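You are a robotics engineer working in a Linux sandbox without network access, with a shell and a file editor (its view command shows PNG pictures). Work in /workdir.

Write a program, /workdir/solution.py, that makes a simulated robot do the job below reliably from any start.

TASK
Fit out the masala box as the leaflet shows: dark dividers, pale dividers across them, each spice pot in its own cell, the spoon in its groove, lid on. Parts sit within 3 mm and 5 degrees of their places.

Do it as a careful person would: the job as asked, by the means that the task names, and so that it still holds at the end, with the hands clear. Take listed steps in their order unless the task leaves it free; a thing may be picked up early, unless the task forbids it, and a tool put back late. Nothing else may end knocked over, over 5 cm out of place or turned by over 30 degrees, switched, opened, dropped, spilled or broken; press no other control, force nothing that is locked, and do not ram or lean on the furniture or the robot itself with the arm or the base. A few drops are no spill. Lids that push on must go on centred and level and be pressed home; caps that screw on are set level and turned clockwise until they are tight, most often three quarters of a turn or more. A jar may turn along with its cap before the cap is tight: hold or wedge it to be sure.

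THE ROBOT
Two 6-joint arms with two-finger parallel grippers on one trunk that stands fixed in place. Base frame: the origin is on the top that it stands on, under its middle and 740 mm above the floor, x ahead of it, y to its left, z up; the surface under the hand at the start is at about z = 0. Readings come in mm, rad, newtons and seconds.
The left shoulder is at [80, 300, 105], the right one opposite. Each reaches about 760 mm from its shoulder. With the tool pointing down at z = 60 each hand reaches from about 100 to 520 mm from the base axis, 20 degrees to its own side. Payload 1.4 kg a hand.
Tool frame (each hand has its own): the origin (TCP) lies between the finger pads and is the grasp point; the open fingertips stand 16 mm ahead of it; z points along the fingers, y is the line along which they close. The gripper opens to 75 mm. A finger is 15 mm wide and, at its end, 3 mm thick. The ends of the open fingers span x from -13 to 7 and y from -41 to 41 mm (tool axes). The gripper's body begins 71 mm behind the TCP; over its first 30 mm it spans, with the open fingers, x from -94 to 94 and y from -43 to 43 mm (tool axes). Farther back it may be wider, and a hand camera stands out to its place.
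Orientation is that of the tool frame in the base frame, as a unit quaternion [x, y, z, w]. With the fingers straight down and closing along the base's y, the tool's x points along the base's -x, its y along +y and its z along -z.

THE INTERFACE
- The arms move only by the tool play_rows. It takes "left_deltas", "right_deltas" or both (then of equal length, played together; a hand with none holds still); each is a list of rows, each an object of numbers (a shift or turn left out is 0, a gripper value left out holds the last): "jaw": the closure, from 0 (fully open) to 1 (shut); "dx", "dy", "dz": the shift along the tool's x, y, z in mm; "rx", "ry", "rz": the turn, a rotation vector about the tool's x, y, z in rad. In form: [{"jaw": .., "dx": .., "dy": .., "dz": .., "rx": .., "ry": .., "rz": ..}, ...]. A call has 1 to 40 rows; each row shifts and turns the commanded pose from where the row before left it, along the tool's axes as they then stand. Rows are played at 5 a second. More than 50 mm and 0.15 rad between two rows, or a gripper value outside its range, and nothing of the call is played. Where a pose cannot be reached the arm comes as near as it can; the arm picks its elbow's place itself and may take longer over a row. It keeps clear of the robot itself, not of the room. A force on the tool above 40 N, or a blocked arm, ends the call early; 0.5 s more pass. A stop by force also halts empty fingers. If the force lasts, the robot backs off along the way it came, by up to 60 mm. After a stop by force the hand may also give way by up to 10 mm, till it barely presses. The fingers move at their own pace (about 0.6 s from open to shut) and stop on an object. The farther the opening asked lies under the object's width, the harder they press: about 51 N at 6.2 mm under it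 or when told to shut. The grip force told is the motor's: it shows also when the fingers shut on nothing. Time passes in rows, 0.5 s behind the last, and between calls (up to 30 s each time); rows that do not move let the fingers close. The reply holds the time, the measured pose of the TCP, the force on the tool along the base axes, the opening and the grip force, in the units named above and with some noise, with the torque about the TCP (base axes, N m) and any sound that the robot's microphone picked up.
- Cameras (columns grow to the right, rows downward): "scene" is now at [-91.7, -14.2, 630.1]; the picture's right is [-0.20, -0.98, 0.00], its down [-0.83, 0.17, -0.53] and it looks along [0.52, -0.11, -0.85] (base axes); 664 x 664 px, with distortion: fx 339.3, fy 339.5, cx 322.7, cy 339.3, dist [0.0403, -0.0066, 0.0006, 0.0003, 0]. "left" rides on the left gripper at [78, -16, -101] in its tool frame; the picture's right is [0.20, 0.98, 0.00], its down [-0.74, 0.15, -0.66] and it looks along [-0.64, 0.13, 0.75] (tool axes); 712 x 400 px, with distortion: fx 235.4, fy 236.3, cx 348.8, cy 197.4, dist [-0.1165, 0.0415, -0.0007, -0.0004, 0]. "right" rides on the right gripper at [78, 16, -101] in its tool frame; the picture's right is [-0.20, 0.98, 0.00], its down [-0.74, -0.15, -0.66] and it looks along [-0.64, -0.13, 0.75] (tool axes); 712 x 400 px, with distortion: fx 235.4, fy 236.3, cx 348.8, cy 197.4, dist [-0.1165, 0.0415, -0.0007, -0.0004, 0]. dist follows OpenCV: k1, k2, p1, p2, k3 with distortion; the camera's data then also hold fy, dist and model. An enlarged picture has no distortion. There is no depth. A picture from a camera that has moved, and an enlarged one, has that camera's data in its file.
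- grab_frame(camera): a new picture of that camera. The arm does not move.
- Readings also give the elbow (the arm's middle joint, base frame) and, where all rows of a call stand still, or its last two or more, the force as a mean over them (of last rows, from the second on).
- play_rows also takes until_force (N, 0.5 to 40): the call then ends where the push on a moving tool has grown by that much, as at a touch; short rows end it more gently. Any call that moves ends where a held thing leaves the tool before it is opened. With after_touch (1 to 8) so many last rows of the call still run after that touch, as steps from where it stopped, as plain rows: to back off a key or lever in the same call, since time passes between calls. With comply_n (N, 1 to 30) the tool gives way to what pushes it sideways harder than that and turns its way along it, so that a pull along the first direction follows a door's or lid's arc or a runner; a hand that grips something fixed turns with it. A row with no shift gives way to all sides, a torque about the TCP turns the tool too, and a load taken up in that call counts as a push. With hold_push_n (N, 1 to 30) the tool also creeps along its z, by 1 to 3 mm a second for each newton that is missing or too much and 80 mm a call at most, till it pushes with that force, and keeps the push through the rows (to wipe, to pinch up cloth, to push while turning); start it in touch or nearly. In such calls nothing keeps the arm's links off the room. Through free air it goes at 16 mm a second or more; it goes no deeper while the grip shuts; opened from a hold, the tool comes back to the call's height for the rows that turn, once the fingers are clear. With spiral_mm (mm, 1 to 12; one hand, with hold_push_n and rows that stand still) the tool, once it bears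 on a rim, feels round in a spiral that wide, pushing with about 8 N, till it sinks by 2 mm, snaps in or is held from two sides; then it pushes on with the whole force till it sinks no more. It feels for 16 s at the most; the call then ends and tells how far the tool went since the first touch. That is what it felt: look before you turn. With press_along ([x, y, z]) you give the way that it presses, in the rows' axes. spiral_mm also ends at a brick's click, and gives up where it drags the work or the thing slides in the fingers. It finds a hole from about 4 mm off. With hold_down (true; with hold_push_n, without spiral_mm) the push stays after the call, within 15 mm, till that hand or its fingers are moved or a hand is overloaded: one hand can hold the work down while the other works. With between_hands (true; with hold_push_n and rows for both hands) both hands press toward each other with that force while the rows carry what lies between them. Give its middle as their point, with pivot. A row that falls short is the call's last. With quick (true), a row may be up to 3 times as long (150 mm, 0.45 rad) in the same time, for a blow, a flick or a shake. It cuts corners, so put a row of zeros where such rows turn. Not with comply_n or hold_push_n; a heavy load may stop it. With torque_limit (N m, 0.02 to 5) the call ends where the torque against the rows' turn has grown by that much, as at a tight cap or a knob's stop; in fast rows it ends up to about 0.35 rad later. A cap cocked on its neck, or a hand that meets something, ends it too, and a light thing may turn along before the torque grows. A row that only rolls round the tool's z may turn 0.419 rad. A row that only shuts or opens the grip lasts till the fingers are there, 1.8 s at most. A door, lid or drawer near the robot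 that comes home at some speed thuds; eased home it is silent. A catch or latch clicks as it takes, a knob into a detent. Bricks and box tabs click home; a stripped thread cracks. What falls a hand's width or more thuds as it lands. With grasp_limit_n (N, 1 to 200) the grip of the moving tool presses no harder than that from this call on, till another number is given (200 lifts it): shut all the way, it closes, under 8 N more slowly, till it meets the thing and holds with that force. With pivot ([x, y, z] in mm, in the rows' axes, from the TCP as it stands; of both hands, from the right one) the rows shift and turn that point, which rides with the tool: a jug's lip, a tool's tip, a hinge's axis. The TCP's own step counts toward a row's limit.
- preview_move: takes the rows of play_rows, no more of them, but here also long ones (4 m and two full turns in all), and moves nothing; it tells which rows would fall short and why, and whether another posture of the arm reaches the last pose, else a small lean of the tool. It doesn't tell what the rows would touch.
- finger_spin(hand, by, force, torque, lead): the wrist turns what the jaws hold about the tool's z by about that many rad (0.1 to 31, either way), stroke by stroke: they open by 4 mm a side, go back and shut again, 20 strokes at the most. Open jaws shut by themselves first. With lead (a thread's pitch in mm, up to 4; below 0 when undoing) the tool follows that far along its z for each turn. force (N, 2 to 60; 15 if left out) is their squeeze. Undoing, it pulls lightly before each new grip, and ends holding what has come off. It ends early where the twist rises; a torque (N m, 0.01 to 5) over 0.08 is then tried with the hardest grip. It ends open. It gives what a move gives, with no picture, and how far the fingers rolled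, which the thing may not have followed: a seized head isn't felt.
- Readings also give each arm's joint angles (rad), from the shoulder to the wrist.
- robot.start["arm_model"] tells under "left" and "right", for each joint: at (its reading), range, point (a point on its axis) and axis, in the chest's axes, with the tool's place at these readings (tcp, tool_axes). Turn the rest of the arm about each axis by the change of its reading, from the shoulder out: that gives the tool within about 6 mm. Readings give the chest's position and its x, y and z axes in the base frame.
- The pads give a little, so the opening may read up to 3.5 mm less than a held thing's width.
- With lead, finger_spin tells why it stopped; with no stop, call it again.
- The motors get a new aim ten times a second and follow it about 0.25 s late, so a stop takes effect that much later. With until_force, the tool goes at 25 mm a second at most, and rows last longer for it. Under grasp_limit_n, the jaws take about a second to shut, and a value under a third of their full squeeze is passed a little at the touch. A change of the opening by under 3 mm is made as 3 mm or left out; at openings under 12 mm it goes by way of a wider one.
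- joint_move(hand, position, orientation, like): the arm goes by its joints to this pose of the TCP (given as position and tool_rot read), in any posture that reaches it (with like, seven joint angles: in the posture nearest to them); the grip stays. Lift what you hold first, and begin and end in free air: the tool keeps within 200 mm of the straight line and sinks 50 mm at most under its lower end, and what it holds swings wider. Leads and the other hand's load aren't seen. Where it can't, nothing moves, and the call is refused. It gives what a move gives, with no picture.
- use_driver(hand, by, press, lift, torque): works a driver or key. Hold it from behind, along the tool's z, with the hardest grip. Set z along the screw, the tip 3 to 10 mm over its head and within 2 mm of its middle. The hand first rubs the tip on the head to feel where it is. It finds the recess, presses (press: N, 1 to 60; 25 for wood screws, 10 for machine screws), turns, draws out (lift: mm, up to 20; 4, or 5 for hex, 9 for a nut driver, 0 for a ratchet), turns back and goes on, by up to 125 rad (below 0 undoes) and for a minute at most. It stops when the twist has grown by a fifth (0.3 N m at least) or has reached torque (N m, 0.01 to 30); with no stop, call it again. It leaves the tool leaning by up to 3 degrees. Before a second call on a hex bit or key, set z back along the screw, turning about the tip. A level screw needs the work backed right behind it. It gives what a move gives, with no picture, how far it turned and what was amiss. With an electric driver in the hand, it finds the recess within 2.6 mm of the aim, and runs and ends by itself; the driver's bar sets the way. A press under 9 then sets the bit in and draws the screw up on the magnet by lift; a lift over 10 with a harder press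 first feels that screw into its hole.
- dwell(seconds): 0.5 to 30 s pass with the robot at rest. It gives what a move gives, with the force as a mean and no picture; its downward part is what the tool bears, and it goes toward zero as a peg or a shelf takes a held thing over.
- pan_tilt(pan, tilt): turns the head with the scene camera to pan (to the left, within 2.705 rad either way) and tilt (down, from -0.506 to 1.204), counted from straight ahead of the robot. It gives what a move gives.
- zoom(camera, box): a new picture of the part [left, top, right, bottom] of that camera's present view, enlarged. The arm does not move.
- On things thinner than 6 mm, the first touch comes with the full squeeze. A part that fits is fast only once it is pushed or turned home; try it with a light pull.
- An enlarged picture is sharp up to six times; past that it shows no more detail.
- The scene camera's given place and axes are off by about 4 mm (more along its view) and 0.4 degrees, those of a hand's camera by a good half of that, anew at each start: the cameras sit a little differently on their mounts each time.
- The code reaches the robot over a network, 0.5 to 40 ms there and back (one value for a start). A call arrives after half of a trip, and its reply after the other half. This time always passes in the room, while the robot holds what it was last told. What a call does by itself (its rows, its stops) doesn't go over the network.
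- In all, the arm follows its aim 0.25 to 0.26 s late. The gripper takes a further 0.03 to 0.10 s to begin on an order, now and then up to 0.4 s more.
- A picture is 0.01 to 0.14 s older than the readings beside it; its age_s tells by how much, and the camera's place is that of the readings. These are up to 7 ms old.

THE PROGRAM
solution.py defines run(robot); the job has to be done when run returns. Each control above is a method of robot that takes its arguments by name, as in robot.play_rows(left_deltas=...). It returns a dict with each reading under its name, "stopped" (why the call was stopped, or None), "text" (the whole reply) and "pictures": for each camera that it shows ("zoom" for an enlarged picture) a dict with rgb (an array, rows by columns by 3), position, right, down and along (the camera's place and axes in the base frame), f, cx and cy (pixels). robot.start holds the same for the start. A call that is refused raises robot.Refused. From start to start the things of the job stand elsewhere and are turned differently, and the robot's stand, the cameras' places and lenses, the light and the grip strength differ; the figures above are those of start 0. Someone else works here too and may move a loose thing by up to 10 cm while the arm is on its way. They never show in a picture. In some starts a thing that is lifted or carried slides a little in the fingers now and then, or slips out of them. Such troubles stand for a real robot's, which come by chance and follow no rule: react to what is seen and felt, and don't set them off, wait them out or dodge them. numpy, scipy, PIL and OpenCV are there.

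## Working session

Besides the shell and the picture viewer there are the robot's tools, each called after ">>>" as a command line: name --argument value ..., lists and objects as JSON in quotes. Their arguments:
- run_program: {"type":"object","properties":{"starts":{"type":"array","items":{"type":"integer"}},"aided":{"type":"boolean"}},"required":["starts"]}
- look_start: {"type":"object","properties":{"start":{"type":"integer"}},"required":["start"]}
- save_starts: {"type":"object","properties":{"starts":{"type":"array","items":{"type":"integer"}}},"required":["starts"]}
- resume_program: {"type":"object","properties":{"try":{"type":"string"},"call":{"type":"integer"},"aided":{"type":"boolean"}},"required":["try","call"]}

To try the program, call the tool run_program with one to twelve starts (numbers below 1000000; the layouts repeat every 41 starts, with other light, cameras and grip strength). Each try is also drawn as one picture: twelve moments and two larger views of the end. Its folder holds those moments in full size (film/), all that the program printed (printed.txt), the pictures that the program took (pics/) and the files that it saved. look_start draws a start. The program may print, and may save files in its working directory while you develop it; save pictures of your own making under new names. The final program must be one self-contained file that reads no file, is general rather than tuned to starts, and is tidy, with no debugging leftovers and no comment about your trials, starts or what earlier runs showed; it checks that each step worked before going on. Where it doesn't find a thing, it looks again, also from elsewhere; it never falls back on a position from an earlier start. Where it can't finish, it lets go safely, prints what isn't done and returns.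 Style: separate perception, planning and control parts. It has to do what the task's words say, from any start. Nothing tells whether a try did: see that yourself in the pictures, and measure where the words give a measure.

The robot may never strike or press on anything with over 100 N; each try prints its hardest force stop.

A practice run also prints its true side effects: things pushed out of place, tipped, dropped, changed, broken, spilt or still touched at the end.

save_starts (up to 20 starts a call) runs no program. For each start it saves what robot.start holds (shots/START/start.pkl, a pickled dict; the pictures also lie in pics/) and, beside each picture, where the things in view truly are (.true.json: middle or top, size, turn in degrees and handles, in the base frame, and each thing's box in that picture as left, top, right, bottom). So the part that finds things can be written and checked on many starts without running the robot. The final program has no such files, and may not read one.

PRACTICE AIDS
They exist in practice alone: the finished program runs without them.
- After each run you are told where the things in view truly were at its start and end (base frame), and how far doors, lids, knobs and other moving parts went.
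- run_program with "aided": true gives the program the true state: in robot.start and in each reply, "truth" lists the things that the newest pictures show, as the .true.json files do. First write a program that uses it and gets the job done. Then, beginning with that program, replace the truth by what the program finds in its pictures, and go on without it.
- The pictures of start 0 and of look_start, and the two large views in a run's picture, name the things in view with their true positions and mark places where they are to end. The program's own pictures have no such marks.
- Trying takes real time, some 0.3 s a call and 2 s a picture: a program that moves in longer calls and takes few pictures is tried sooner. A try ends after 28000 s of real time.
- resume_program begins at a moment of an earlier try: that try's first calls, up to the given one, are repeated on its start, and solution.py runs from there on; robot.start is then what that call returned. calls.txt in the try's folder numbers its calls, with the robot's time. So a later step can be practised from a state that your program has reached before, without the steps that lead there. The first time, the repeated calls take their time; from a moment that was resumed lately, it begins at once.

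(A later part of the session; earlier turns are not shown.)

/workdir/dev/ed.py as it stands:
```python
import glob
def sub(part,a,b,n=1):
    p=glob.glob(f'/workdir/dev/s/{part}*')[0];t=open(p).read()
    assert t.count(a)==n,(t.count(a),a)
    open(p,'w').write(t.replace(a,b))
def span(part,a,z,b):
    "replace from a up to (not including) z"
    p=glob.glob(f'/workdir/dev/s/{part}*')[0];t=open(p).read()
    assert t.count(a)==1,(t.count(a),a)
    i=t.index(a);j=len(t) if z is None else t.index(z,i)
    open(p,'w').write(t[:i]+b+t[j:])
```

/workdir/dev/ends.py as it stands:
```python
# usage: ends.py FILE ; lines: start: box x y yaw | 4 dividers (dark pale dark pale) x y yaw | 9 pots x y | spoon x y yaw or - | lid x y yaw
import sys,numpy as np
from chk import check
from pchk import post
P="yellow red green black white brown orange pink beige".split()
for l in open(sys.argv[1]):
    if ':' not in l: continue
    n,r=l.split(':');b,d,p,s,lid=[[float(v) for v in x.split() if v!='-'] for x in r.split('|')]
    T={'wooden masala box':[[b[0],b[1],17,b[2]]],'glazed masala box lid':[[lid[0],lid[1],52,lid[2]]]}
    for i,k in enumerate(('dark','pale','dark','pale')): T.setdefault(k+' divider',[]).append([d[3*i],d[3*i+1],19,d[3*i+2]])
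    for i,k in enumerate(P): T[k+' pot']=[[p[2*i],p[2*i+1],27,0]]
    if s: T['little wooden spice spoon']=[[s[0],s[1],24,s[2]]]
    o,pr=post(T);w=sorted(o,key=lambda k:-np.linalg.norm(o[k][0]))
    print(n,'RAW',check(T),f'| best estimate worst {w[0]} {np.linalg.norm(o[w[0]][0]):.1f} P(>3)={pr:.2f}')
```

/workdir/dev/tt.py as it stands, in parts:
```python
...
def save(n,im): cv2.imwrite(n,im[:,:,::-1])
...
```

```bash
cd /workdir/dev; cat > e037.txt <<'E'
40: 399 -155 93 | 354 -157 -87 382 -127 3 412 -154 93 385 -185 3 | 328 -217 325 -161 322 -101 387 -214 384 -155 381 -98 446 -211 441 -153 439 -95 | 490 -149 93 | 400 -156 93
495: 413 -98 -98 | 400 -96 -98 433 -71 -8 457 -104 82 424 -129 -8 | 493 -50 484 -107 476 -165 437 -44 428 -99 421 -157 379 -35 372 -92 364 -149 | 323 -85 -99 | 414 -97 -98
498: 416 161 -90 | 461 161 -90 433 190 0 403 161 -90 433 132 0 | 490 219 492 160 490 104 433 218 431 161 432 103 374 218 376 161 375 103 | 326 161 -90 | 417 161 90
501: 387 72 -93 | 432 70 -93 402 43 -3 374 73 -93 405 100 -3 | 463 127 461 69 459 11 407 130 403 71 400 13 349 132 345 75 344 17 | 298 77 -93 | 387 73 87
504: 384 55 -131 | 418 25 49 377 22 -41 374 63 49 415 66 -41 | 477 49 440 6 401 -38 433 88 396 44 357 1 390 126 352 82 314 38 | 317 115 -131 | 384 55 49
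508: 398 -85 -87 | 442 -83 -87 412 -56 3 385 -86 -87 415 -113 3 | 468 -23 472 -82 473 -139 410 -27 413 -84 417 -142 353 -30 356 -87 358 -146 | - | 398 -85 -88
511: 390 -240 -87 | 435 -238 92 408 -268 3 377 -241 -87 405 -210 3 | 462 -178 465 -236 466 -294 403 -181 406 -239 409 -296 345 -184 348 -242 351 -300 | 301 -244 -87 | 391 -240 93
517: 386 255 -87 | 431 257 -87 403 227 3 373 255 -87 400 285 3 | 456 317 459 259 462 202 398 313 402 255 405 198 340 311 344 253 347 195 | 296 250 -87 | 386 255 93
520: 393 -174 -156 | 411 -214 24 372 -200 -66 388 -161 24 426 -176 -66 | 475 -218 423 -240 370 -264 452 -164 398 -188 346 -211 429 -111 375 -135 323 -157 | 358 -91 -156 | 393 -173 -156
523: 395 -126 -88 | 382 -126 -88 410 -96 2 440 -124 92 412 -154 2 | 467 -64 468 -123 471 -181 409 -68 411 -125 412 -184 351 -70 353 -127 354 -185 | - | 395 -127 92
526: 413 -153 -91 | 458 -154 89 428 -183 -1 399 -153 89 429 -124 -1 | 488 -97 485 -154 484 -211 430 -95 428 -154 427 -211 372 -96 370 -152 369 -210 | - | 413 -154 89
529: 441 45 -1 | 441 89 -1 412 61 -91 440 31 -1 470 60 -91 | 383 119 441 118 500 118 383 62 441 61 499 59 383 3 440 2 499 2 | 439 -46 -1 | 441 45 -1
E
python3 ends.py e037.txt; cat chk.py; for s in 508 523 526; do echo $s; ls /workdir/runs/037_start$s/pics | tail -8; done
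```

```text
40 RAW n=15 pots rms 1.2 worst red 2.1 orange 2.0 lid 1.4 | spoon 1.4 yaw 0 z 0 | best estimate worst red 1.9 P(>3)=0.00
495 RAW n=15 pots rms 1.5 worst red 2.6 green 2.3 yellow 1.6 | spoon 0.6 yaw 1 z 0 | best estimate worst red 2.1 P(>3)=0.01
498 RAW n=15 pots rms 1.3 worst red 2.2 pink 2.0 black 1.4 | spoon 0.5 yaw 0 z 0 | best estimate worst red 1.8 P(>3)=0.00
501 RAW n=15 pots rms 1.2 worst beige 2.1 spoon 1.4 green 1.4 | spoon 1.4 yaw 0 z 0 | best estimate worst beige 1.6 P(>3)=0.00
504 RAW n=15 pots rms 0.9 worst yellow 1.5 spoon 1.4 black 1.2 | spoon 1.4 yaw 0 z 0 | best estimate worst spoon 1.4 P(>3)=0.00
508 RAW n=14 pots rms 1.1 worst green 1.9 beige 1.4 black 1.2 | spoon 99.0 yaw 1 z 0 | best estimate worst green 1.4 P(>3)=0.00
511 RAW n=15 pots rms 0.7 worst spoon 1.6 yellow 1.2 red 1.1 | spoon 1.6 yaw 1 z 0 | best estimate worst spoon 1.2 P(>3)=0.00
517 RAW n=15 pots rms 0.9 worst green 1.4 black 1.2 orange 1.1 | spoon 0.5 yaw 0 z 0 | best estimate worst green 1.1 P(>3)=0.00
520 RAW n=15 pots rms 1.4 worst beige 2.2 spoon 1.8 white 1.6 | spoon 1.8 yaw 0 z 0 | best estimate worst spoon 1.7 P(>3)=0.00
523 RAW n=14 pots rms 0.9 worst yellow 1.5 brown 1.2 beige 1.1 | spoon 99.0 yaw 0 z 0 | best estimate worst brown 1.2 P(>3)=0.00
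526 RAW n=14 pots rms 1.4 worst green 2.4 red 2.0 orange 1.7 | spoon 99.0 yaw 0 z 0 | best estimate worst green 2.1 P(>3)=0.00
529 RAW n=15 pots rms 1.0 worst yellow 1.6 red 1.6 dark0 1.3 | spoon 0.7 yaw 0 z 0 | best estimate worst red 1.0 P(>3)=0.00
# final errors from the END truth lines (aided) or from a pasted 'truly, at the end' text
import sys,re,glob,numpy as np
ROWS=(("yellow","red","green"),("black","white","brown"),("orange","pink","beige"))
def check(T):
    if 'wooden masala box' not in T: return 'no box'
    b=T['wooden masala box'][0];a=np.radians(b[3]);R=np.array([[np.cos(a),np.sin(a)],[-np.sin(a),np.cos(a)]]);E={}
    for n,L in T.items():
        for i,t in enumerate(L):
            p=R@(np.array(t[:2])-b[:2]);yaw=t[3]-b[3]
            if n=='dark divider': E[f'dark{i}']=(p[0],abs(p[1]-16)-29,t[2]-19,(yaw+90)%180-90)
            elif n=='pale divider': E[f'pale{i}']=(abs(p[0])-29,p[1]-16,t[2]-19,yaw%180-90)
            elif n.endswith('pot'):
                c=n.split()[0];r=[k for k in range(3) if c in ROWS[k]][0];E[c]=(p[0]-(ROWS[r].index(c)-1)*58,p[1]-16-(1-r)*58,t[2]-27,0)
            elif 'spice spoon' in n: E['spoon']=(p[0],p[1]+90.5,t[2]-24,(yaw+180)%360-180)
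            elif 'lid' in n: E['lid']=(p[0],p[1],t[2]-52,(yaw+90)%180-90)
    d={k:np.linalg.norm(v[:3]) for k,v in E.items()};w=sorted(d,key=d.get)[::-1][:3]
    return f"n={len(E)} pots rms {np.sqrt(np.mean([d[c]**2 for r in ROWS for c in r if c in d])):.1f} worst "+' '.join(f'{k} {d[k]:.1f}' for k in w)+f" | spoon {d.get('spoon',99):.1f} yaw {max(abs(v[3]) for v in E.values()):.0f} z {max(abs(v[2]) for v in E.values()):.0f}"
if __name__=='__main__':
  for pat in sys.argv[1:]:
    for d in sorted(glob.glob(f'/workdir/runs/{pat}*')):
        T={}
        for l in open(d+'/log.txt'):
            m=re.match(r'END (.*) \[(.*)\] (\S+) (\S+)',l)
            if m: T.setdefault(m[1],[]).append([*map(float,m[2].split(',')),float(m[3])])
        print(d.split('/')[-1],check(T))
508
654_right.json
654_right.png
657_right.json
657_right.png
660_scene.json
660_scene.png
661_zoom.json
661_zoom.png
523
757_right.json
757_right.png
761_right.json
761_right.png
764_scene.json
764_scene.png
765_zoom.json
765_zoom.png
526
728_right.json
728_right.png
732_right.json
732_right.png
735_scene.json
735_scene.png
736_zoom.json
736_zoom.png
```

View /workdir/runs/037_start40/film.png

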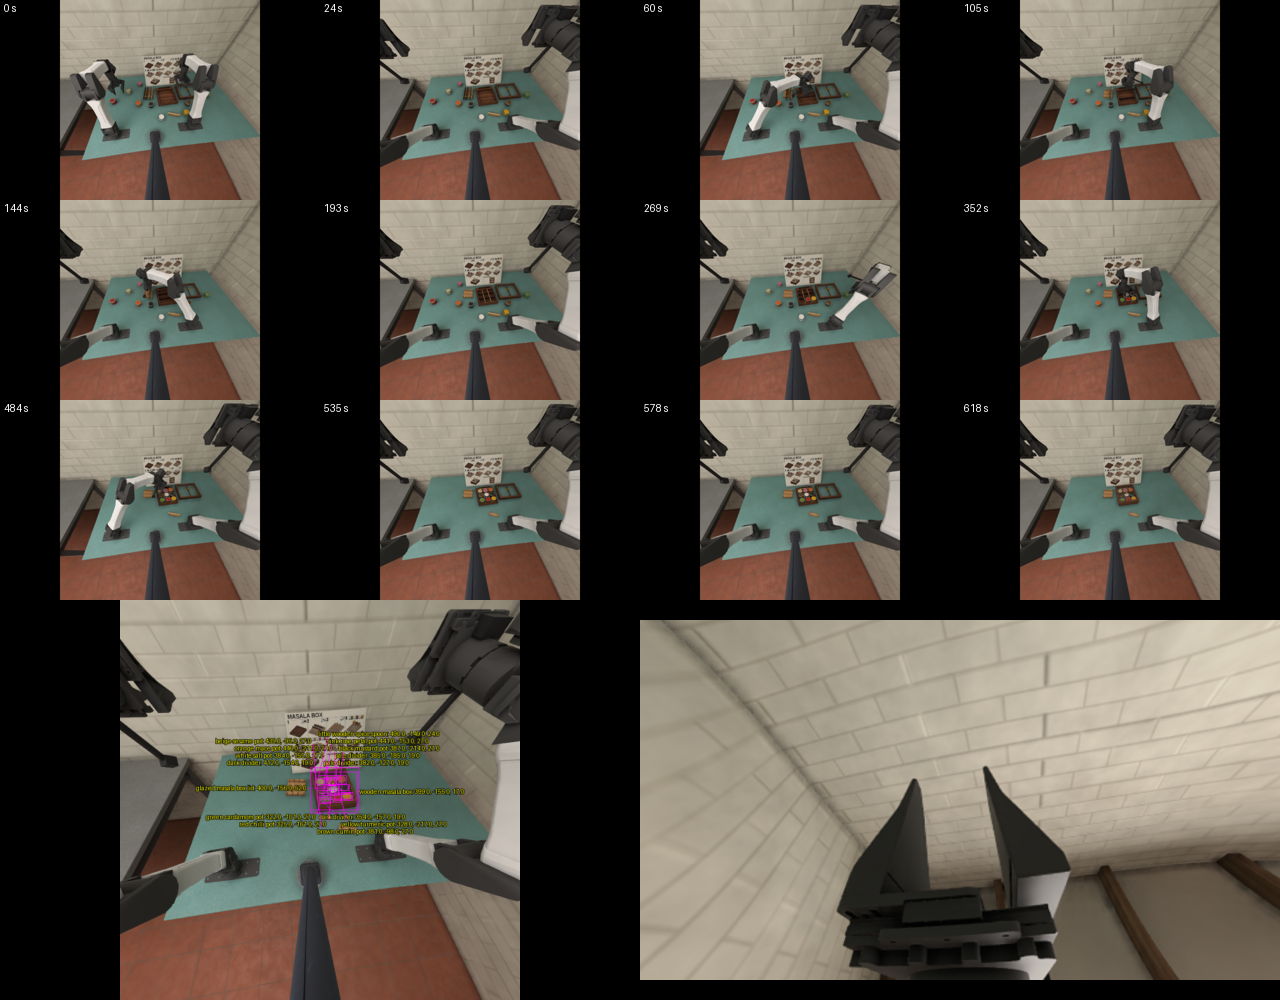

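```bash
cd /workdir/dev; for s in 508 523 526 40 504 529; do echo $s; ls /workdir/runs/037_start$s/pics | grep zoom.png | tail -6 | tr '\n' ' '; echo; done; cat /workdir/runs/037_start508/pics/661_zoom.json; ls *.py | tr '\n' ' '; grep -n "def \|^class " /workdir/solution.py | sed -n 1,400p | tail -75
```

```text
508
609_zoom.png 612_zoom.png 615_zoom.png 620_zoom.png 624_zoom.png 661_zoom.png 
523
714_zoom.png 717_zoom.png 720_zoom.png 725_zoom.png 729_zoom.png 765_zoom.png 
526
685_zoom.png 688_zoom.png 692_zoom.png 696_zoom.png 700_zoom.png 736_zoom.png 
40
676_zoom.png 677_zoom.png 678_zoom.png 679_zoom.png 681_zoom.png 719_zoom.png 
504
701_zoom.png 704_zoom.png 707_zoom.png 711_zoom.png 716_zoom.png 754_zoom.png 
529
758_zoom.png 759_zoom.png 760_zoom.png 761_zoom.png 763_zoom.png 796_zoom.png 
{"position": [-95.1, -12.2, 626.3], "right": [-0.1853, -0.9827, 0.0], "down": [-0.8593, 0.1621, -0.4851], "along": [0.4767, -0.0899, -0.8745], "f": 1533.7, "cx": 344.5, "cy": 627.3, "age_s": 0.041}a1.py a2.py a3.py a4.py a5.py a6.py a7.py a8.py a9.py base.py bm.py c1.py c2.py c3.py c4.py c5.py cam.py chk.py d2.py d3.py d4.py d5.py dims.py e.py e1.py e2.py e3.py e4.py e5.py e6.py e7.py ed.py ends.py final.py final_033.py final_034.py final_037.py final_solution.py fing.py fit0.py hook.py kin0.py ld.py lf.py mk.py mont.py p1.py pchk.py q1.py q10.py q11.py q2.py q3.py q4.py q5.py q6.py q7.py q8.py q9.py rp.py rr.py sm.py sol.py summ.py t1.py t134.py t135.py t2.py t3.py t4.py tile.py tl.py tt.py u1.py u10.py u11.py u12.py u13.py u2.py u3.py u4.py u5.py u6.py u7.py u8.py u9.py v1.py v2.py v3.py v4.py w1.py w2.py w3.py w4.py w5.py w6.py w7.py x1.py x2.py x3.py x4.py x5.py x6.py 1587:    def _near_barred(self, arm, q):
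1591:    def strain(self, arm, tools, hover, opening, touching):
1610:    def _pick_costs(self, arm, thing, tools):
1613:    def _place_costs(self, arm, thing, base, tools):
1619:    def transfers(self, thing, start, base, target):
1641:    def pairing(self, things, targets):
1643:        def cost(thing, target):
1649:    def free_spots(self, thing):
1662:    def _relays(self, thing, base, target):
1671:    def landings(self, arm, thing, grip, lie=UPRIGHT):
1679:    def _fallen(self, pot, arm, tools, turn, extra):
1689:    def _rightings(self, pot):
1706:    def next_transfer(self, thing, base, target):
1722:    def _way(self, arm, end, load, rise, pull):
1743:    def routes(self, arm, end):
1759:    def aside(self, arm):
1770:    def nearer_arm(self, point):
1773:    def sweep(self, likely):
1779:    def viewpoints(self, arm, point):
1801:def straight(start, end, step=30.0, turn=0.12):
1808:def offset_like(T, actual, wanted):
1813:def rows_along(aims):
1818:class Hands:
1821:    def __init__(self, robot, arms, planner):
1824:    def _take(self, reply):
1829:    def play(self, arm, aims, jaw=None):
1847:    def _would_follow(self, arm, aims):
1856:    def _anchor(self, arm):
1867:    def _way(self, arm, end, onward=()):
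1881:    def can_reach(self, arm, end):
1884:    def can_work(self, arm, tool, hover):
1891:    def travel(self, arm, end, opening=None):
1900:    def travel_over(self, arm, tool, height, opening=None):
1908:    def aim_for(self, arm, tool):
1912:    def go(self, arm, tool, step=20.0):
1917:    def lift(self, arm, height):
1921:    def settle(self, arm, tool, level=1.0, height=2.0, turn=0.5, tries=4):
1930:    def wiggle(self, arm, aim, place, radius, turn):
1937:    def jaws(self, arm, opening):
1945:class Job:
1950:    def __init__(self, robot):
1960:    def prepare(self):
1966:    def park(self):
1973:    def visit(self, arm, stances, most):
1981:    def lookouts(self, things):
1992:    def search(self, things):
2001:    def take_stock(self):
2012:    def calibrate(self, arm):
2021:    def sight(self, arm, stand, view=None, nudged=0.2):
2032:    def look_closer(self, thing):
2041:    def choose(self, thing, target):
2058:    def approach(self, thing, transfer, stand, place):
2071:    def grasp(self, thing, transfer):
2078:    def take(self, thing, transfer):
2096:    def lost_grip(self, arm):
2104:    def check_grip(self, arm):
2110:    def measure(self, thing, transfer, nudged=0.2):
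2118:    def line_up(self, thing, transfer, offset, play, tries=3):
2129:    def sink(self, thing, transfer, goal, height, limit):
2147:    def centre(self, thing, transfer, goal):
2157:    def insert(self, thing, transfer):
2176:    def set_down(self, thing, transfer):
2188:    def set_aside(self, thing, transfer):
2205:    def unload(self, arm):
2213:    def inspect(self, arm, thing):
2223:    def review(self, things):
2241:    def back_off(self):
2250:    def bring(self, thing, target):
2275:    def placed(self, thing, within):
2278:    def complete(self, targets):
2298:    def check_so_far(self):
2302:    def fit_out(self):
2317:    def clear_hands(self):
2329:    def undone(self):
2334:def run(robot):
```

```bash
cd /workdir/dev; cat s/80*.py
```

```text
# ======================================================================================
# The job
# ======================================================================================

class Job:
    # Sideways offsets for one try after another at putting a thing in, in units of its play.
    NUDGES = ((0, 0), (0, 0), (0.9, 0), (-0.9, 0), (0, 0.9), (0, -0.9))
    ATTEMPTS, ROUNDS = 7, 3

    def __init__(self, robot):
        self.world = World()
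        self.arms = {hand: Arm(hand, robot.start, self.world.estimate) for hand in HANDS}
        self.eyes = Eyes(robot, self.arms, self.world)
        self.planner = Planner(self.world, self.arms)
        self.hands = Hands(robot, self.arms, self.planner)
        self.troubled, self.targets = False, {}

    # ---- getting to know the table ----

    def prepare(self):
        for arm in self.arms.values():
            self.eyes.calibrate_mount(arm.camera)
        self.eyes.survey(self.eyes.overview())
        self.search(self.world.things)

    def park(self):
        for arm in sorted(self.arms.values(), key=lambda arm: arm.pose[2, 3]):
            if self.world.load(arm):
                self.hands.travel(arm, self.planner.aside(arm))
            elif not arm.parked:
                self.hands.travel(arm, arm.park)

    def visit(self, arm, stances, most):
        """Takes an empty hand to so many of these stances as it can reach, and yields at each."""
        for q in stances:
            if most and self.hands.can_reach(arm, q):
                self.hands.travel(arm, q, FULL_OPENING)
                most -= 1
                yield

    def lookouts(self, things):
        """Yields pictures from ever other places in which to look for these things."""
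        self.park()
        for pan in (0, 0.4, -0.4):
            yield self.eyes.overview(pan)
        if not any(self.world.load(arm) for arm in self.arms.values()):
            last_seen = [thing.last_seen[:3, 3] for thing in things if not thing.known and thing.last_seen is not None]
            for arm, point in self.planner.sweep(last_seen):
                for _ in self.visit(arm, self.planner.viewpoints(arm, point), 1):
                    yield self.eyes.picture(arm.camera)

    def search(self, things):
        """Looks round until these things are known. Returns those that were not found."""
        if not all(thing.known for thing in things):
            for view in self.lookouts(things):
                self.eyes.survey(view)
                if all(thing.known for thing in things):
                    break
        return [thing for thing in things if not thing.known]

    def take_stock(self):
        """Checks from afar that all that stands on the table is still where it was, and looks for what is not."""
        self.park()
        whole = self.eyes.overview()
        for thing in self.world.standing():
            if self.eyes.shown(whole, thing) > 0.7:
                if self.eyes.locate(self.eyes.look(self.eyes.scene, thing), thing) is None:
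                    log(f'   gone {thing.name}')
                    self.world.lose(thing)
        self.eyes.survey(whole)
        self.troubled = False

    def calibrate(self, arm):
        if not arm.calibrated:
            done = 0
            for _ in self.visit(arm, self.planner.viewpoints(arm, self.world.box.pose[:3, 3]), 5):
                done += self.eyes.calibrate_arm(arm.camera)
                if done == 3:
                    break
            arm.calibrated = True

    def sight(self, arm, stand, view=None, nudged=0.2):
        """Where the hand's camera sees a thing that stands on the table and may have been nudged."""
        stand.nudged(nudged)
        seen = self.eyes.locate(view or self.eyes.look(arm.camera, stand), stand)
        if seen is None:
            self.world.lose(stand)
            raise Trouble(f"the {stand.name} is not where it was")
        return seen

    # ---- taking ----

    def look_closer(self, thing):
        """Has the nearer hand's camera overlook a thing, which tells how high it lies."""
        arm = self.planner.nearer_arm(thing.pose[:3, 3])
        self.calibrate(arm)
        for _ in self.visit(arm, self.planner.viewpoints(arm, thing.pose[:3, 3]), 1):
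            view = self.eyes.look(arm.camera, thing)
            if self.eyes.shown(view, thing) > 0.5:
                self.sight(arm, thing, view)

    def choose(self, thing, target):
        """The planner's best transfer among those that the robot says it can make."""
        if thing.astray:
            self.look_closer(thing)
        for _ in range(20):
            transfer = self.planner.next_transfer(thing, self.world.box, target)
            arm, hover = transfer.arm, HANDLING[thing.kind].hover + 10
            if not arm.calibrated:
                self.calibrate(arm)
            elif not self.hands.can_work(arm, thing.pose @ transfer.grip, PICK_HOVER):
                self.planner.bar(arm, thing.pose @ transfer.grip)
            elif not self.hands.can_work(arm, transfer.goal @ transfer.grip, hover):
                self.planner.bar(arm, transfer.goal @ transfer.grip)
            else:
                return transfer
        raise Trouble(f"no arm can get at the {thing.name}")

    def approach(self, thing, transfer, stand, place):
        """Brings the open fingers down round a thing that has this place on a stand. Returns where it is seen."""
        arm, near = transfer.arm, HANDLING[thing.kind].holds[0][1] + 10 + 20 * np.sin(lean_of(thing.pose) / 2)
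        self.hands.travel_over(arm, thing.pose @ transfer.grip, PICK_HOVER, approach_opening(thing))
        self.hands.go(arm, over(self.sight(arm, stand) @ place @ transfer.grip, near))
        at = self.sight(arm, stand) @ place
        tool = at @ transfer.grip
        self.hands.settle(arm, over(tool, near), 1.5, 6, 1.5)
        if not self.hands.go(arm, tool, 10) or arm.pose[2, 3] - tool[2, 3] > 8:
            raise Hindered(f"the fingers do not get down to the {thing.name}")
        self.hands.settle(arm, tool, 1.5, 1.8, 1.5, 3)
        return at

    def grasp(self, thing, transfer):
        arm = transfer.arm
        self.hands.jaws(arm, 0)
        if abs(arm.opening + 1 - (POT_HEIGHT if transfer.endwise else HANDLING[thing.kind].width)) > 3:
            self.hands.jaws(arm, approach_opening(thing))
            raise Trouble(f"the fingers missed the {thing.name}")

    def take(self, thing, transfer):
        """Picks a thing up. A grip that the arm cannot get to is barred."""
        arm = transfer.arm
        stand, place = (thing, UPRIGHT) if thing.base is None else (thing.base, thing.place)
        try:
            at = self.approach(thing, transfer, stand, place)
        except Hindered:
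            self.planner.bar(arm, thing.pose @ transfer.grip)
            raise
        self.grasp(thing, transfer)
        if thing.kind != "pot":
            at = self.sight(arm, stand, self.eyes.picture(arm.camera), 1.5) @ place
        stand.nudged(1.0)
        thing.gripped = inv(arm.pose) @ at if transfer.endwise else centred(thing, inv(arm.pose) @ at)
        thing.put(arm, thing.gripped)
        self.hands.lift(arm, PICK_HOVER + SAG)
        self.check_grip(arm)

    def lost_grip(self, arm):
        """Whether the hand's load has slipped out; it is then no longer known."""
        thing = self.world.load(arm)
        lost = thing is not None and arm.opening < 0.45 * HANDLING[thing.kind].width
        if lost:
            self.world.lose(thing)
        return lost

    def check_grip(self, arm):
        if self.lost_grip(arm):
            raise Trouble(f"the load slipped out of the {arm.hand} hand")

    # ---- setting down ----

    def measure(self, thing, transfer, nudged=0.2):
        """Finds how the thing sits in the hand; returns its place as the hand's camera sees that."""
        arm = transfer.arm
        self.check_grip(arm)
        view = self.eyes.picture(arm.camera)
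        self.eyes.in_hand(view, thing)
        return self.sight(arm, transfer.base, view, nudged) @ transfer.target

    def line_up(self, thing, transfer, offset, play, tries=3):
        """Holds the thing at about this offset from its place; returns that place as the hand sees it."""
        for attempt in range(tries + 1):
            goal = self.measure(thing, transfer)
            beside, above = misfit(thing, thing.pose, goal @ offset)
            level = lean_of(inv(goal) @ thing.pose) < (2 if thing.kind in ("pot", "spoon") else 0.9) * DEG
            log(f'   line {v6(inv(goal) @ thing.pose)} beside {beside:.1f}')
            if attempt == tries or beside < play and level and -4 < above < 5:
                return goal
            spare = np.clip(above, -2, 3) if attempt else 0
            self.hands.go(transfer.arm, goal @ offset @ shift(z=spare) @ inv(thing.place))

    def sink(self, thing, transfer, goal, height, limit):
        """Lowers the thing to this height over the goal, wiggling it if it stays above the limit.

        Returns its place as the hand then sees it, or None if it did not come down.
        """
        arm = transfer.arm
        home = self.hands.aim_for(arm, goal @ shift(z=(inv(goal) @ thing.pose)[2, 3]) @ inv(thing.place))
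        down = raised(home, height - (inv(goal) @ thing.pose)[2, 3])
        self.hands.play(arm, straight(home, down, 3.0) + [down])
        for wiggles in (1, 2, 0):
            goal = self.measure(thing, transfer, 1.0)
            above = misfit(thing, thing.pose, goal)[1]
            log(f'   sink to {height}: over {above:.1f} limit {limit} off {v6(inv(goal) @ thing.pose)}')
            if above < limit or not wiggles:
                return goal if above < limit else None
            back = goal @ inv(grounded(inv(goal) @ thing.pose)) @ inv(goal)
            turn = 0 if thing.kind == "pot" else 0.4 * DEG * wiggles
            self.hands.wiggle(arm, raised(back @ arm.aim, -1.5), thing.place, 0.8 + 0.5 * wiggles, turn)

    def centre(self, thing, transfer, goal):
        """Slides a thing that has room in its place to the middle of it."""
        for _ in range(3):
            off = grounded(inv(goal) @ thing.pose)
            log(f'   centre {v6(inv(goal) @ thing.pose)}')
            if np.hypot(*off[:2, 3]) < 1.1:
                return
            aim = raised(pose(None, -goal[:3, :3] @ off[:3, 3]) @ transfer.arm.aim, 0.7)
            self.hands.play(transfer.arm, [aim, aim])
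            goal = self.measure(thing, transfer, 0.5)

    def insert(self, thing, transfer):
        arm, how = transfer.arm, HANDLING[thing.kind]
        if how.hover > how.entry + 12:
            goal = self.line_up(thing, transfer, shift(z=how.hover + 8), 4, 2)
            self.hands.go(arm, goal @ shift(z=how.entry + 6) @ inv(thing.place), 8)
        for nudge in self.NUDGES:
            aside = shift(*np.multiply(nudge, how.play))
            goal = self.line_up(thing, transfer, aside @ shift(z=how.entry + 6), how.play)
            above = arm.aim
            goal = self.sink(thing, transfer, goal @ aside, how.entry - 7, how.entry - 2)
            if goal is not None:
                goal = self.sink(thing, transfer, goal, -3, how.seated)
            if goal is not None:
                if thing.kind in ("pot", "spoon"):
                    self.centre(thing, transfer, goal)
                return
            self.hands.play(arm, straight(arm.aim, above, 6) + [above])
        raise Trouble(f"the {thing.name} does not go in")

    def set_down(self, thing, transfer):
        """Puts what the hand holds into the box."""
        arm, how = transfer.arm, HANDLING[thing.kind]
        self.hands.travel_over(arm, transfer.goal @ inv(thing.place), how.hover + 10)
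        thing.haunts.append((transfer.base, transfer.target))
        self.insert(thing, transfer)
        self.check_grip(arm)
        self.hands.jaws(arm, how.release)
        thing.put(transfer.base, transfer.target)
        self.hands.lift(arm, PICK_HOVER)
        self.inspect(arm, thing)

    def set_aside(self, thing, transfer):
        """Puts what the hand holds on the table."""
        arm, how = transfer.arm, HANDLING[thing.kind]
        self.hands.travel_over(arm, transfer.goal @ inv(thing.place), how.hover + 10)
        self.check_grip(arm)
        self.eyes.in_hand(self.eyes.picture(arm.camera), thing)
        tool = transfer.goal @ inv(thing.place)
        self.hands.go(arm, over(tool, 12))
        self.hands.settle(arm, over(tool, 12), 3, 3, 2)
        self.hands.go(arm, raised(tool, -3), 4)
        self.check_grip(arm)
        self.hands.jaws(arm, how.approach)
        thing.stand(grounded(transfer.goal), 3)
        self.hands.lift(arm, PICK_HOVER)
        if lean_of(transfer.goal) > 5 * DEG:  # it has tipped over or rolled
            self.world.lose(thing)

    def unload(self, arm):
        """Sets the hand's load on any free spot."""
        thing = self.world.load(arm)
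        for transfer in itertools.islice(self.planner.landings(arm, thing, inv(thing.place)), 8):
            if self.hands.can_work(arm, transfer.goal @ transfer.grip, PICK_HOVER):
                return self.set_aside(thing, transfer)
        raise Trouble(f"there is no room to put down the {thing.name}")

    def inspect(self, arm, thing):
        """Measures how a thing lies in the box."""
        view = self.eyes.picture(arm.camera)
        box = self.sight(arm, self.world.box, view, 1.0)
        seen = self.eyes.in_base(view, thing, box @ thing.place)
        if seen is None:
            self.world.lose(thing)
            raise Trouble(f"the {thing.name} does not show in its place")
        log(f'   inspect {thing.name} {v6(inv(box @ thing.place) @ seen)}')
        thing.put(self.world.box, inv(box) @ seen)

    def review(self, things):
        """Measures from afar, with the hands out of the way, how these things lie in the box."""
        if self.search([self.world.box]):
            raise Trouble("the box cannot be found")
        self.park()
        self.eyes.overview()
        view = self.eyes.look(self.eyes.scene, self.world.box)
        box = self.eyes.locate(view, self.world.box)
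        for thing in things:
            if box is not None and thing.base is self.world.box:
                seen = self.eyes.in_base(view, thing, box @ thing.place)
                if seen is not None:
                    log(f'   review {thing.name} {v6(inv(box @ thing.place) @ seen)}')
                    place = inv(box) @ seen
                    agree = np.linalg.norm(place[:3, 3] - thing.place[:3, 3]) < 2.5 and lean_of(thing.place) < 3 * DEG
                    thing.put(self.world.box, between(thing.place, place, 0.6) if agree else place)

    # ---- the whole of it ----

    def back_off(self):
        """Lifts the hands clear of the things, wherever a trouble has left them."""
        self.troubled = True
        for arm in self.arms.values():
            if arm.pose[2, 3] < 100:
                with suppress(Trouble):
                    self.hands.lift(arm, 100 - arm.pose[2, 3])
            self.lost_grip(arm)

    def bring(self, thing, target):
        """Brings one part to its place in the box, starting afresh after each trouble."""
        box, transfer, failures, within = self.world.box, None, 0, CLOSE
        for _ in range(self.ATTEMPTS):
            try:
                if self.troubled:
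                    self.take_stock()
                if self.search([box, thing]) or in_place(thing, box, target, within):
                    break
                if not isinstance(thing.base, Arm):
                    transfer, failures, within = self.choose(thing, target), 0, ROUGHLY
                    self.take(thing, transfer)
                if failures > 1 and thing.kind in ("pot", "lid"):
                    self.unload(transfer.arm)
                elif transfer.base is None:
                    self.set_aside(thing, transfer)
                else:
                    self.set_down(thing, transfer)
            except Trouble as trouble:
                print(f"A step with the {thing.name} failed: {trouble}.")
                failures += 1
                self.back_off()
        if isinstance(thing.base, Arm):
            raise Trouble(f"the {thing.name} could not be set down")

    def placed(self, thing, within):
        return thing in self.targets and in_place(thing, self.world.box, self.targets[thing], within)

    def complete(self, targets):
        """Brings each part to its target. One that fails is tried again after the others.

        Parts of the same kind from earlier steps are checked along with them.
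        """
        kinds = {thing.kind for thing in targets}
        limits = {thing: ALLOWED for thing in self.targets if thing.kind in kinds}
        limits.update(dict.fromkeys(targets, CLOSE))
        self.targets.update(targets)
        for _ in range(self.ROUNDS):
            left = [thing for thing, within in limits.items() if not self.placed(thing, within)]
            if not left:
                return
            for thing in left:
                checkpoint(self, thing.name)
                self.bring(thing, self.targets[thing])
            try:
                self.review(limits)
            except Trouble:
                self.back_off()

    def check_so_far(self):
        if not all(self.placed(thing, ROUGHLY) for thing in self.targets):
            raise Trouble("not all parts could be brought to their places")

    def fit_out(self):
        """The leaflet's steps, in their order."""
        world = self.world
        for kind, slots in SLOTS.items():
            if self.search([world.box, world.rack]):
                raise Trouble("the box or the divider rack cannot be found")
            self.complete(self.planner.pairing([divider for divider in world.dividers if divider.kind == kind], slots))
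            self.check_so_far()
        for row in POT_ROWS:
            self.complete({world.pots[colour]: CELLS[colour] for colour in row})
        self.check_so_far()
        self.complete({world.spoon: GROOVE})
        self.check_so_far()
        self.complete({world.lid: LID_ON})

    def clear_hands(self):
        """Puts down what a hand still holds and takes both hands out of the way."""
        for _ in range(3):
            try:
                for arm in self.arms.values():
                    if self.world.load(arm):
                        self.unload(arm)
                return self.park()
            except Trouble:
                self.back_off()
        print("The hands could not be cleared.")

    def undone(self):
        """The names of the parts that are not in their places."""
        return [thing.name for thing in self.world.things if thing.kind in HANDLING and not self.placed(thing, ALLOWED)]


def run(robot):
    job = Job(robot)
    try:
        job.prepare()
        job.fit_out()
    except Exception as trouble:  # whatever went wrong, the hands still have to let go safely
        log(traceback.format_exc())
        print(f"Stopped: {trouble}.")
        job.back_off()
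    job.clear_hands()
    undone = job.undone()
    print(f"Not in place: {', '.join(undone)}." if undone else "The masala box is fitted out.")
```

```bash
cd /workdir/dev; cat > m37.py <<'E'
from PIL import Image
S=[(508,624,661),(523,729,765),(526,700,736)]
ims=[[Image.open(f'/workdir/runs/037_start{s}/pics/{n:03d}_zoom.png').convert('RGB') for n in (a,b)] for s,a,b in S]
W=520
out=Image.new('RGB',(3*W,2*W))
for i,r in enumerate(ims):
    for j,m in enumerate(r):
        m.thumbnail((W,W)); out.paste(m,(i*W,j*W))
out.save('m37.png')
E
python3 m37.py; grep -ln "in_base" *.py | tr '\n' ' '; ls -t *.py | head -12 | tr '\n' ' '; grep -n "def in_base" -A32 /workdir/solution.py; grep -n "^class View" -A30 /workdir/solution.py; grep -n "    def locate" -A40 /workdir/solution.py | head -90
```

```text
final_033.py final_034.py final_037.py final_solution.py sol.py m37.py final_037.py final_solution.py sol.py e7.py x6.py x5.py x4.py final_034.py x3.py ends.py final_033.py 1354:    def in_base(self, view, thing, guess):
1355-        """The pose of a part that should lie in or on another at this guess, or None."""
1356-        if thing.kind in SLOTS:
1357-            play = spread((0.6, 0.6, 0.5), (1.5, 0.3, 0.3))
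1358-            fit = Fit([view], alone(thing.shape), guess, play, self.world.around(thing))
1359-            return guess if self._seen(fit, thing, 30) else None
1360-        if thing.kind != "lid" and view.source is not self.scene:
1361-            view = self.close_up(view.source, self._extent(thing, guess, 5))
1362-        spin = 0.01 if thing.kind == "pot" else 1.0
1363-        fit, wider = self._either(view, thing, guess, spread((1.5, 1.5, 0.2), (0.2, 0.2, spin)),
1364-                                  spread((2, 2, 5), (4, 4, 2 * spin)))
1365-        if wider and change(guess, wider.pose)[2] > -1:  # nothing lies lower than its place
1366-            fit = wider
1367-        return fit.pose if self._seen(fit, thing, 30, 0.1 * (thing.kind == "lid")) else None
1368-
1369-    def in_hand(self, view, thing):
1370-        """Finds how a thing sits between the fingers, also if it has slid there. Returns whether it shows."""
1371-        arm, carry = thing.base, adjoint(inv(thing.gripped) @ shift(z=9))
1372-        spin = spread(0, (0, 0, 1.0 if thing.kind == "lid" else 0.0))
1373-        slide = carry @ spread((5, 0.01, 5), (0.01, 7, 0.01)) @ carry.T + 16 * spin
1374-        guess, firm = arm.pose @ thing.gripped, spread((1.0, 0.4, 1.0), (0.7, 1.0, 0.5))
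1375-        if thing.kind in SLOTS:
1376-            ends = apply(thing.pose, thing.shape.corners)
1377-            near_end = ends[apply(inv(arm.pose), ends)[:, 0] > 0]
1378-            by_fingers = apply(arm.pose, grid((0, 75), (-12, 12), (-10, 10)))
1379-            view = self.close_up(arm.camera, np.vstack([near_end, by_fingers]))
1380-            firm = spread((0.5, 0.35, 0.4), 0.5)
1381-        elif thing.kind == "lid":
1382-            guess = thing.pose
1383-        else:
1384-            view = self.close_up(arm.camera, self._extent(thing, thing.pose, 3))
1385-        fit, slid = self._either(view, thing, guess, carry @ firm @ carry.T + spin, slide)
1386-        if not self._seen(slid or fit, thing, 30):
654:class View:
655-    """A picture, the camera that it comes from, that camera's pose, and a mask of where the robot is in the way."""
656-
657-    def __init__(self, picture, source, table_chroma=None):
658-        self.lens, self.source, self.camera = Lens(picture), source, source.pose
659-        self.light = cv2.GaussianBlur(picture["rgb"].astype(np.float32) + 8, (0, 0), 0.6)
660-        self.logs = np.log(self.light)
661-        self.covered = np.zeros(self.logs.shape[:2], np.uint8)
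662-        if table_chroma is not None:
663-            self.mark_table(table_chroma)
664-
665-    def mark_table(self, table_chroma):
666-        """Rates each pixel from 0, the table's colour, to 1, that of something else."""
667-        unlike = np.linalg.norm(chroma(cv2.GaussianBlur(self.logs, (0, 0), 0.7)) - table_chroma, axis=-1)
668-        self.foreign = np.clip((unlike - 0.14) / 0.22, 0, 1).astype(np.float32)
669-
670-    def project(self, points):
671-        return self.lens.pixels(apply(inv(self.camera), points))
672-
673-    def on_level(self, pixels, z=0.0):
674-        """The points at height z that these pixels show."""
675-        rays = self.lens.rays(pixels) @ self.camera[:3, :3].T
676-        return self.camera[:3, 3] + rays * ((z - self.camera[2, 3]) / np.minimum(rays[:, 2:], -1e-3))
677-
678-    def slid(self, point, z):
679-        """The point at height z that shows at the same pixel as this one."""
680-        eye = self.camera[:3, 3]
681-        return eye + (point - eye) * (eye[2] - z) / (eye[2] - point[2])
682-
683-    def cover(self, points, margin=3.0):
684-        """Masks the convex hull of these points."""
1323:    def locate(self, view, thing):
1324-        """The pose at which a camera sees a thing that stands on the table, or None.
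1325-
1326-        It is off by what the arm's model is off, so the hand reaches it all the better.
1327-        """
1328-        parts, others = self.world.group(thing), self.world.around(thing)
1329-        if thing.kind == "rack":  # its dividers lean this way or that
1330-            parts, others = parts[:1], others + [(shape, thing.pose @ T) for shape, T in parts[1:]]
1331-        doubt, best = self._doubt(view.source, thing), None
1332-        for beside, height, lean, ease in self.WIDENINGS:
1333-            turn = 0.01 if thing.kind == "pot" else beside / thing.radius / DEG
1334-            wider = spread((beside, beside, height), (lean, lean, turn))
1335-            fit = Fit([view], parts, thing.pose, doubt + wider, others, int(120 + 30 * beside))
1336-            neighbour = any(shape is thing.shape and np.linalg.norm((T - fit.pose)[:3, 3]) < 20 for shape, T in others)
1337-            if self._seen(fit, thing, ease=ease) and not neighbour and (best is None or fit.score > best.score + 0.03):
1338-                best = fit
1339-            if best is not None and (best.score > max(self.ENOUGH[thing.kind], thing.score - 0.04) or beside > 1):
1340-                thing.score = best.score
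1341-                return self._learn(view, thing, best)
1342-        return None
1343-
1344-    def _either(self, view, thing, guess, narrow, wide):
1345-        """Fits a single part twice. Returns the narrow fit, and the wide one if that is clearly better, else None."""
1346-        fit, wider = (Fit([view], alone(thing.shape), guess, cov, self.world.around(thing), starts)
1347-                      for cov, starts in ((narrow, 60), (narrow + wide, 250)))
1348-        back = (view.camera - guess)[:2, 3]
1349-        nearer = shift(*back * self.SEEM_FARTHER.get(thing.kind, 0) / max(np.hypot(*back), 20))
1350-        fit.pose, wider.pose = nearer @ fit.pose, nearer @ wider.pose
1351-        better = wider.score * min(1.0, wider.count / max(fit.count, 1)) ** 0.5 > fit.score + self.CLEARLY[thing.kind]
1352-        return fit, (wider if better else None)
1353-
1354-    def in_base(self, view, thing, guess):
1355-        """The pose of a part that should lie in or on another at this guess, or None."""
1356-        if thing.kind in SLOTS:
1357-            play = spread((0.6, 0.6, 0.5), (1.5, 0.3, 0.3))
1358-            fit = Fit([view], alone(thing.shape), guess, play, self.world.around(thing))
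1359-            return guess if self._seen(fit, thing, 30) else None
1360-        if thing.kind != "lid" and view.source is not self.scene:
1361-            view = self.close_up(view.source, self._extent(thing, guess, 5))
1362-        spin = 0.01 if thing.kind == "pot" else 1.0
1363-        fit, wider = self._either(view, thing, guess, spread((1.5, 1.5, 0.2), (0.2, 0.2, spin)),
```

View /workdir/dev/m37.png

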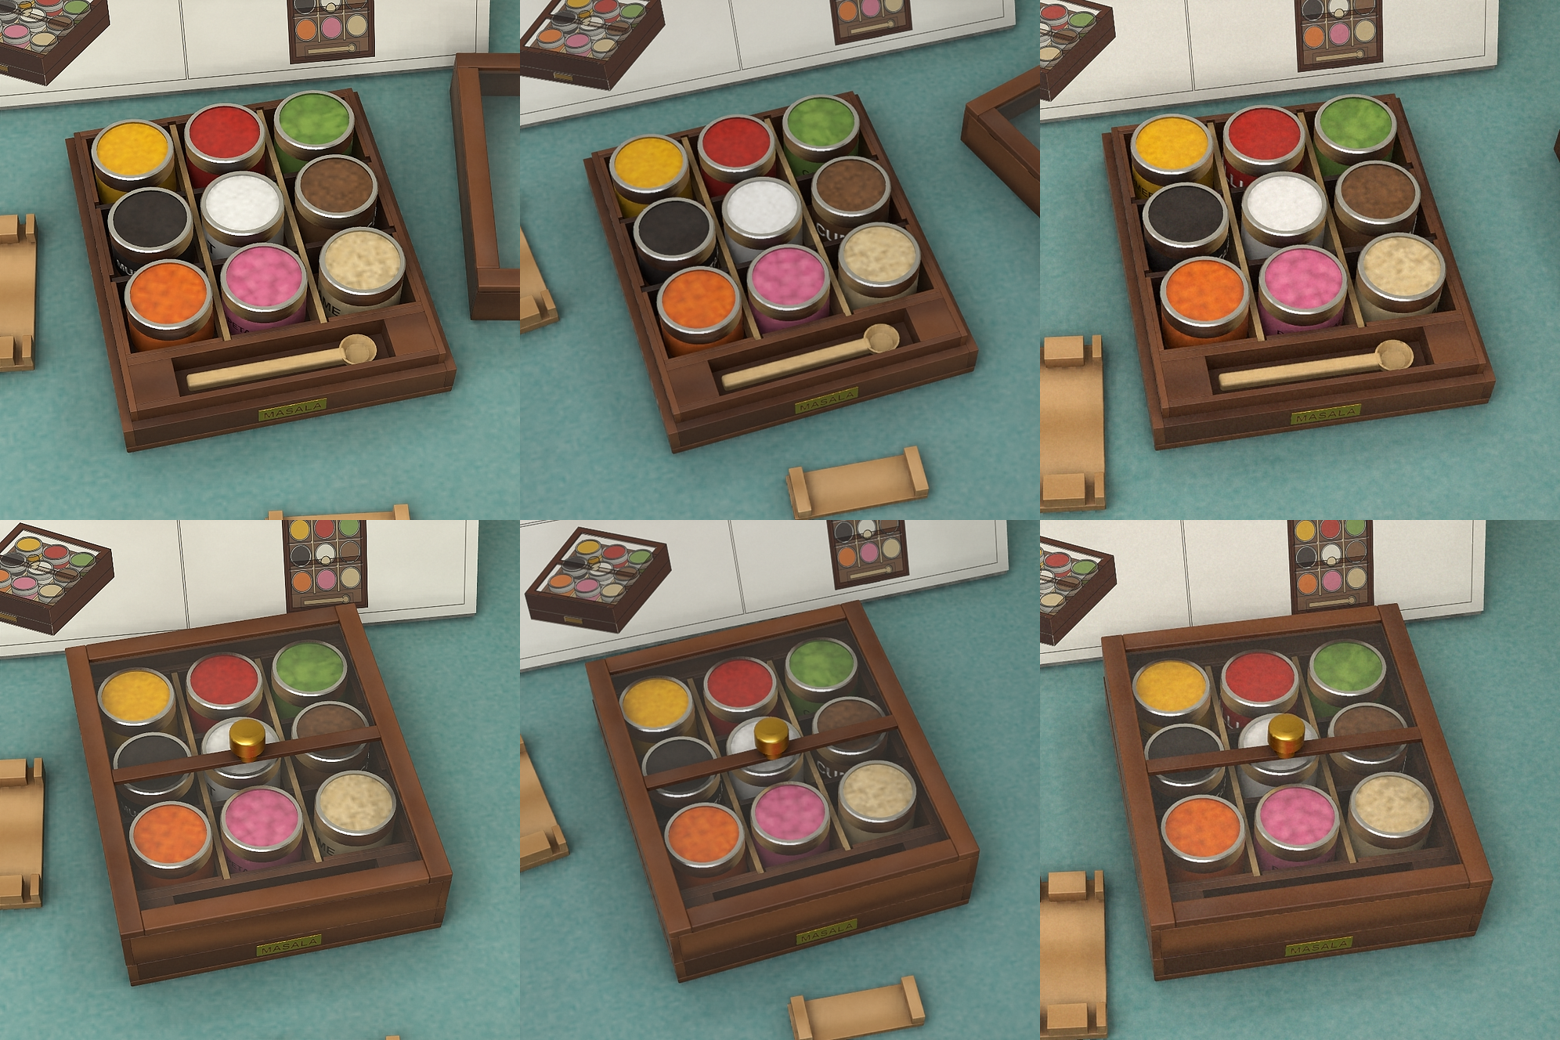

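```bash
cd /workdir/dev; cat x3.py; echo ------; cat x4.py; echo -----; grep -n "^GROOVE\|^LID_ON\|^CLOSE\|^ALLOWED\|ROUGHLY *=" /workdir/solution.py; grep -n "^class Fit" -A22 /workdir/solution.py; grep -n "^class Lens" -A16 /workdir/solution.py
```

```text
from ed import *
sub('80','''            except Trouble:
                failures += 1
                self.back_off()''','''            except Trouble as trouble:
                print(f"A step with the {thing.name} failed: {trouble}.")
                failures += 1
                self.back_off()''')
------
import glob,re,numpy as np
from pchk import post,load
np.set_printoptions(precision=1,suppress=True,linewidth=200)
rows=[]
for d in sorted(glob.glob('/workdir/runs/02[89]_*')+glob.glob('/workdir/runs/03[0125]_*')):
    T=load(d)
    if 'wooden masala box' not in T or not any('spice spoon' in k for k in T): continue
    o,p=post(T);t=open(d+'/log.txt').read();i=t.rfind('>> take spoon');s=t[i:]
    def last(tag):
        m=re.findall(tag+r' \[(.*?)\]',s[:s.find('>> bring lid')]);return np.array(m[-1].split(),float) if m else np.full(6,np.nan)
    c,ins,rev=last('centre'),last('inspect spoon'),last('review spoon')
    rows.append((d[-12:],o['spoon'][0],c,ins,rev,t.count('>> take spoon'),re.search(r'take spoon \[(.*?) cost',s)[1]))
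E_=np.array([r[1] for r in rows]);C=np.array([r[2][:2] for r in rows]);I=np.array([r[3][:2] for r in rows]);R=np.array([r[4][:2] for r in rows])
print(len(rows),'err mean',E_.mean(0),'sd',E_.std(0),'retakes',sum(r[5]>1 for r in rows))
print('centre',np.nanmean(C,0),np.nanstd(C,0),'err-centre',np.nanmean(E_-C,0),np.nanstd(E_-C,0))
print('err-inspect',np.nanmean(E_-I,0),np.nanstd(E_-I,0),' err-(insp+rev)',np.nanmean(E_-I-R,0),np.nanstd(E_-I-R,0),'err-blend',np.nanmean(E_-I-.6*R,0),np.nanstd(E_-I-.6*R,0))
for r in sorted(rows,key=lambda r:-np.linalg.norm(r[1]))[:10]: print(r[0],r[1],'c',r[2][:3],'insp',r[3][:2],'rev',r[3][:2]+r[4][:2],r[5],r[6])
-----
282:GROOVE = shift(0, -90.5, 20)
283:LID_ON = shift(0, 0, LEDGE)
1439:ALLOWED, CLOSE, ROUGHLY = 3.0, 2.3, 4.5
732:class Fit:
733-    """Finds the pose of a rigid group of parts from their edges in one or more views.
734-
735-    parts are shapes with their poses in the group's frame, others are solids that stand around.
736-    guess and cov tell what is known beforehand. The result is in pose; score tells from 0 to 1
737-    how well the edges were met, count how many points of them were in view, and noise is the
738-    covariance that the pictures alone leave.
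739-    """
740-
741-    def __init__(self, views, parts, guess, cov, others=(), starts=120):
742-        self.views, self.parts, self.others = views, parts, list(others)
743-        self.guess, self.cov, self.pose = guess, cov, guess
744-        self.score, self.count, self.noise = 0.0, 0, cov
745-        self.random = np.random.default_rng(0)
746-        # Silhouettes against the table lead from a rough guess; all the edges finish.
747-        search = cov
748-        for _ in range(2 if self._swing(cov) > 7 else 0):
749-            if self._step(True, search, starts):
750-                search = search / 6
751-        while self._swing(search) > 5 and self._step(False, search, starts):
752-            search = search / 4
753-        for narrower, tries in ((1, starts), (16, starts // 6), (100, 1)):
754-            if not self._step(False, search / narrower, tries):
616:class Lens:
617-    def __init__(self, picture):
618-        self.size = np.array(picture["rgb"].shape[1::-1])
619-        self.f = np.array([picture["f"], picture.get("fy", picture["f"])])
620-        # A whole picture lies half a pixel off against the enlarged ones, which have no distortion.
621-        self.centre = np.array([picture["cx"], picture["cy"]]) - 0.5 * ("dist" in picture)
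622-        self.dist = np.array(picture.get("dist", np.zeros(5)), float)
623-
624-    def pixels(self, points):
625-        """Pixels of points in the camera's axes; those behind or beside it land far outside."""
626-        x, y = np.moveaxis(points[..., :2] / np.maximum(points[..., 2:], 1e-3), -1, 0)
627-        k1, k2, p1, p2, k3 = self.dist
628-        r = np.minimum(x * x + y * y, 5.0)
629-        gain = 1 + r * (k1 + r * (k2 + r * k3))
630-        bent = np.stack([x * gain + 2 * p1 * x * y + p2 * (r + 2 * x * x),
631-                         y * gain + 2 * p2 * x * y + p1 * (r + 2 * y * y)], -1)
632-        return np.where(points[..., 2:] > 5, np.clip(bent * self.f + self.centre, -9999, 9999), -9999.0)
```

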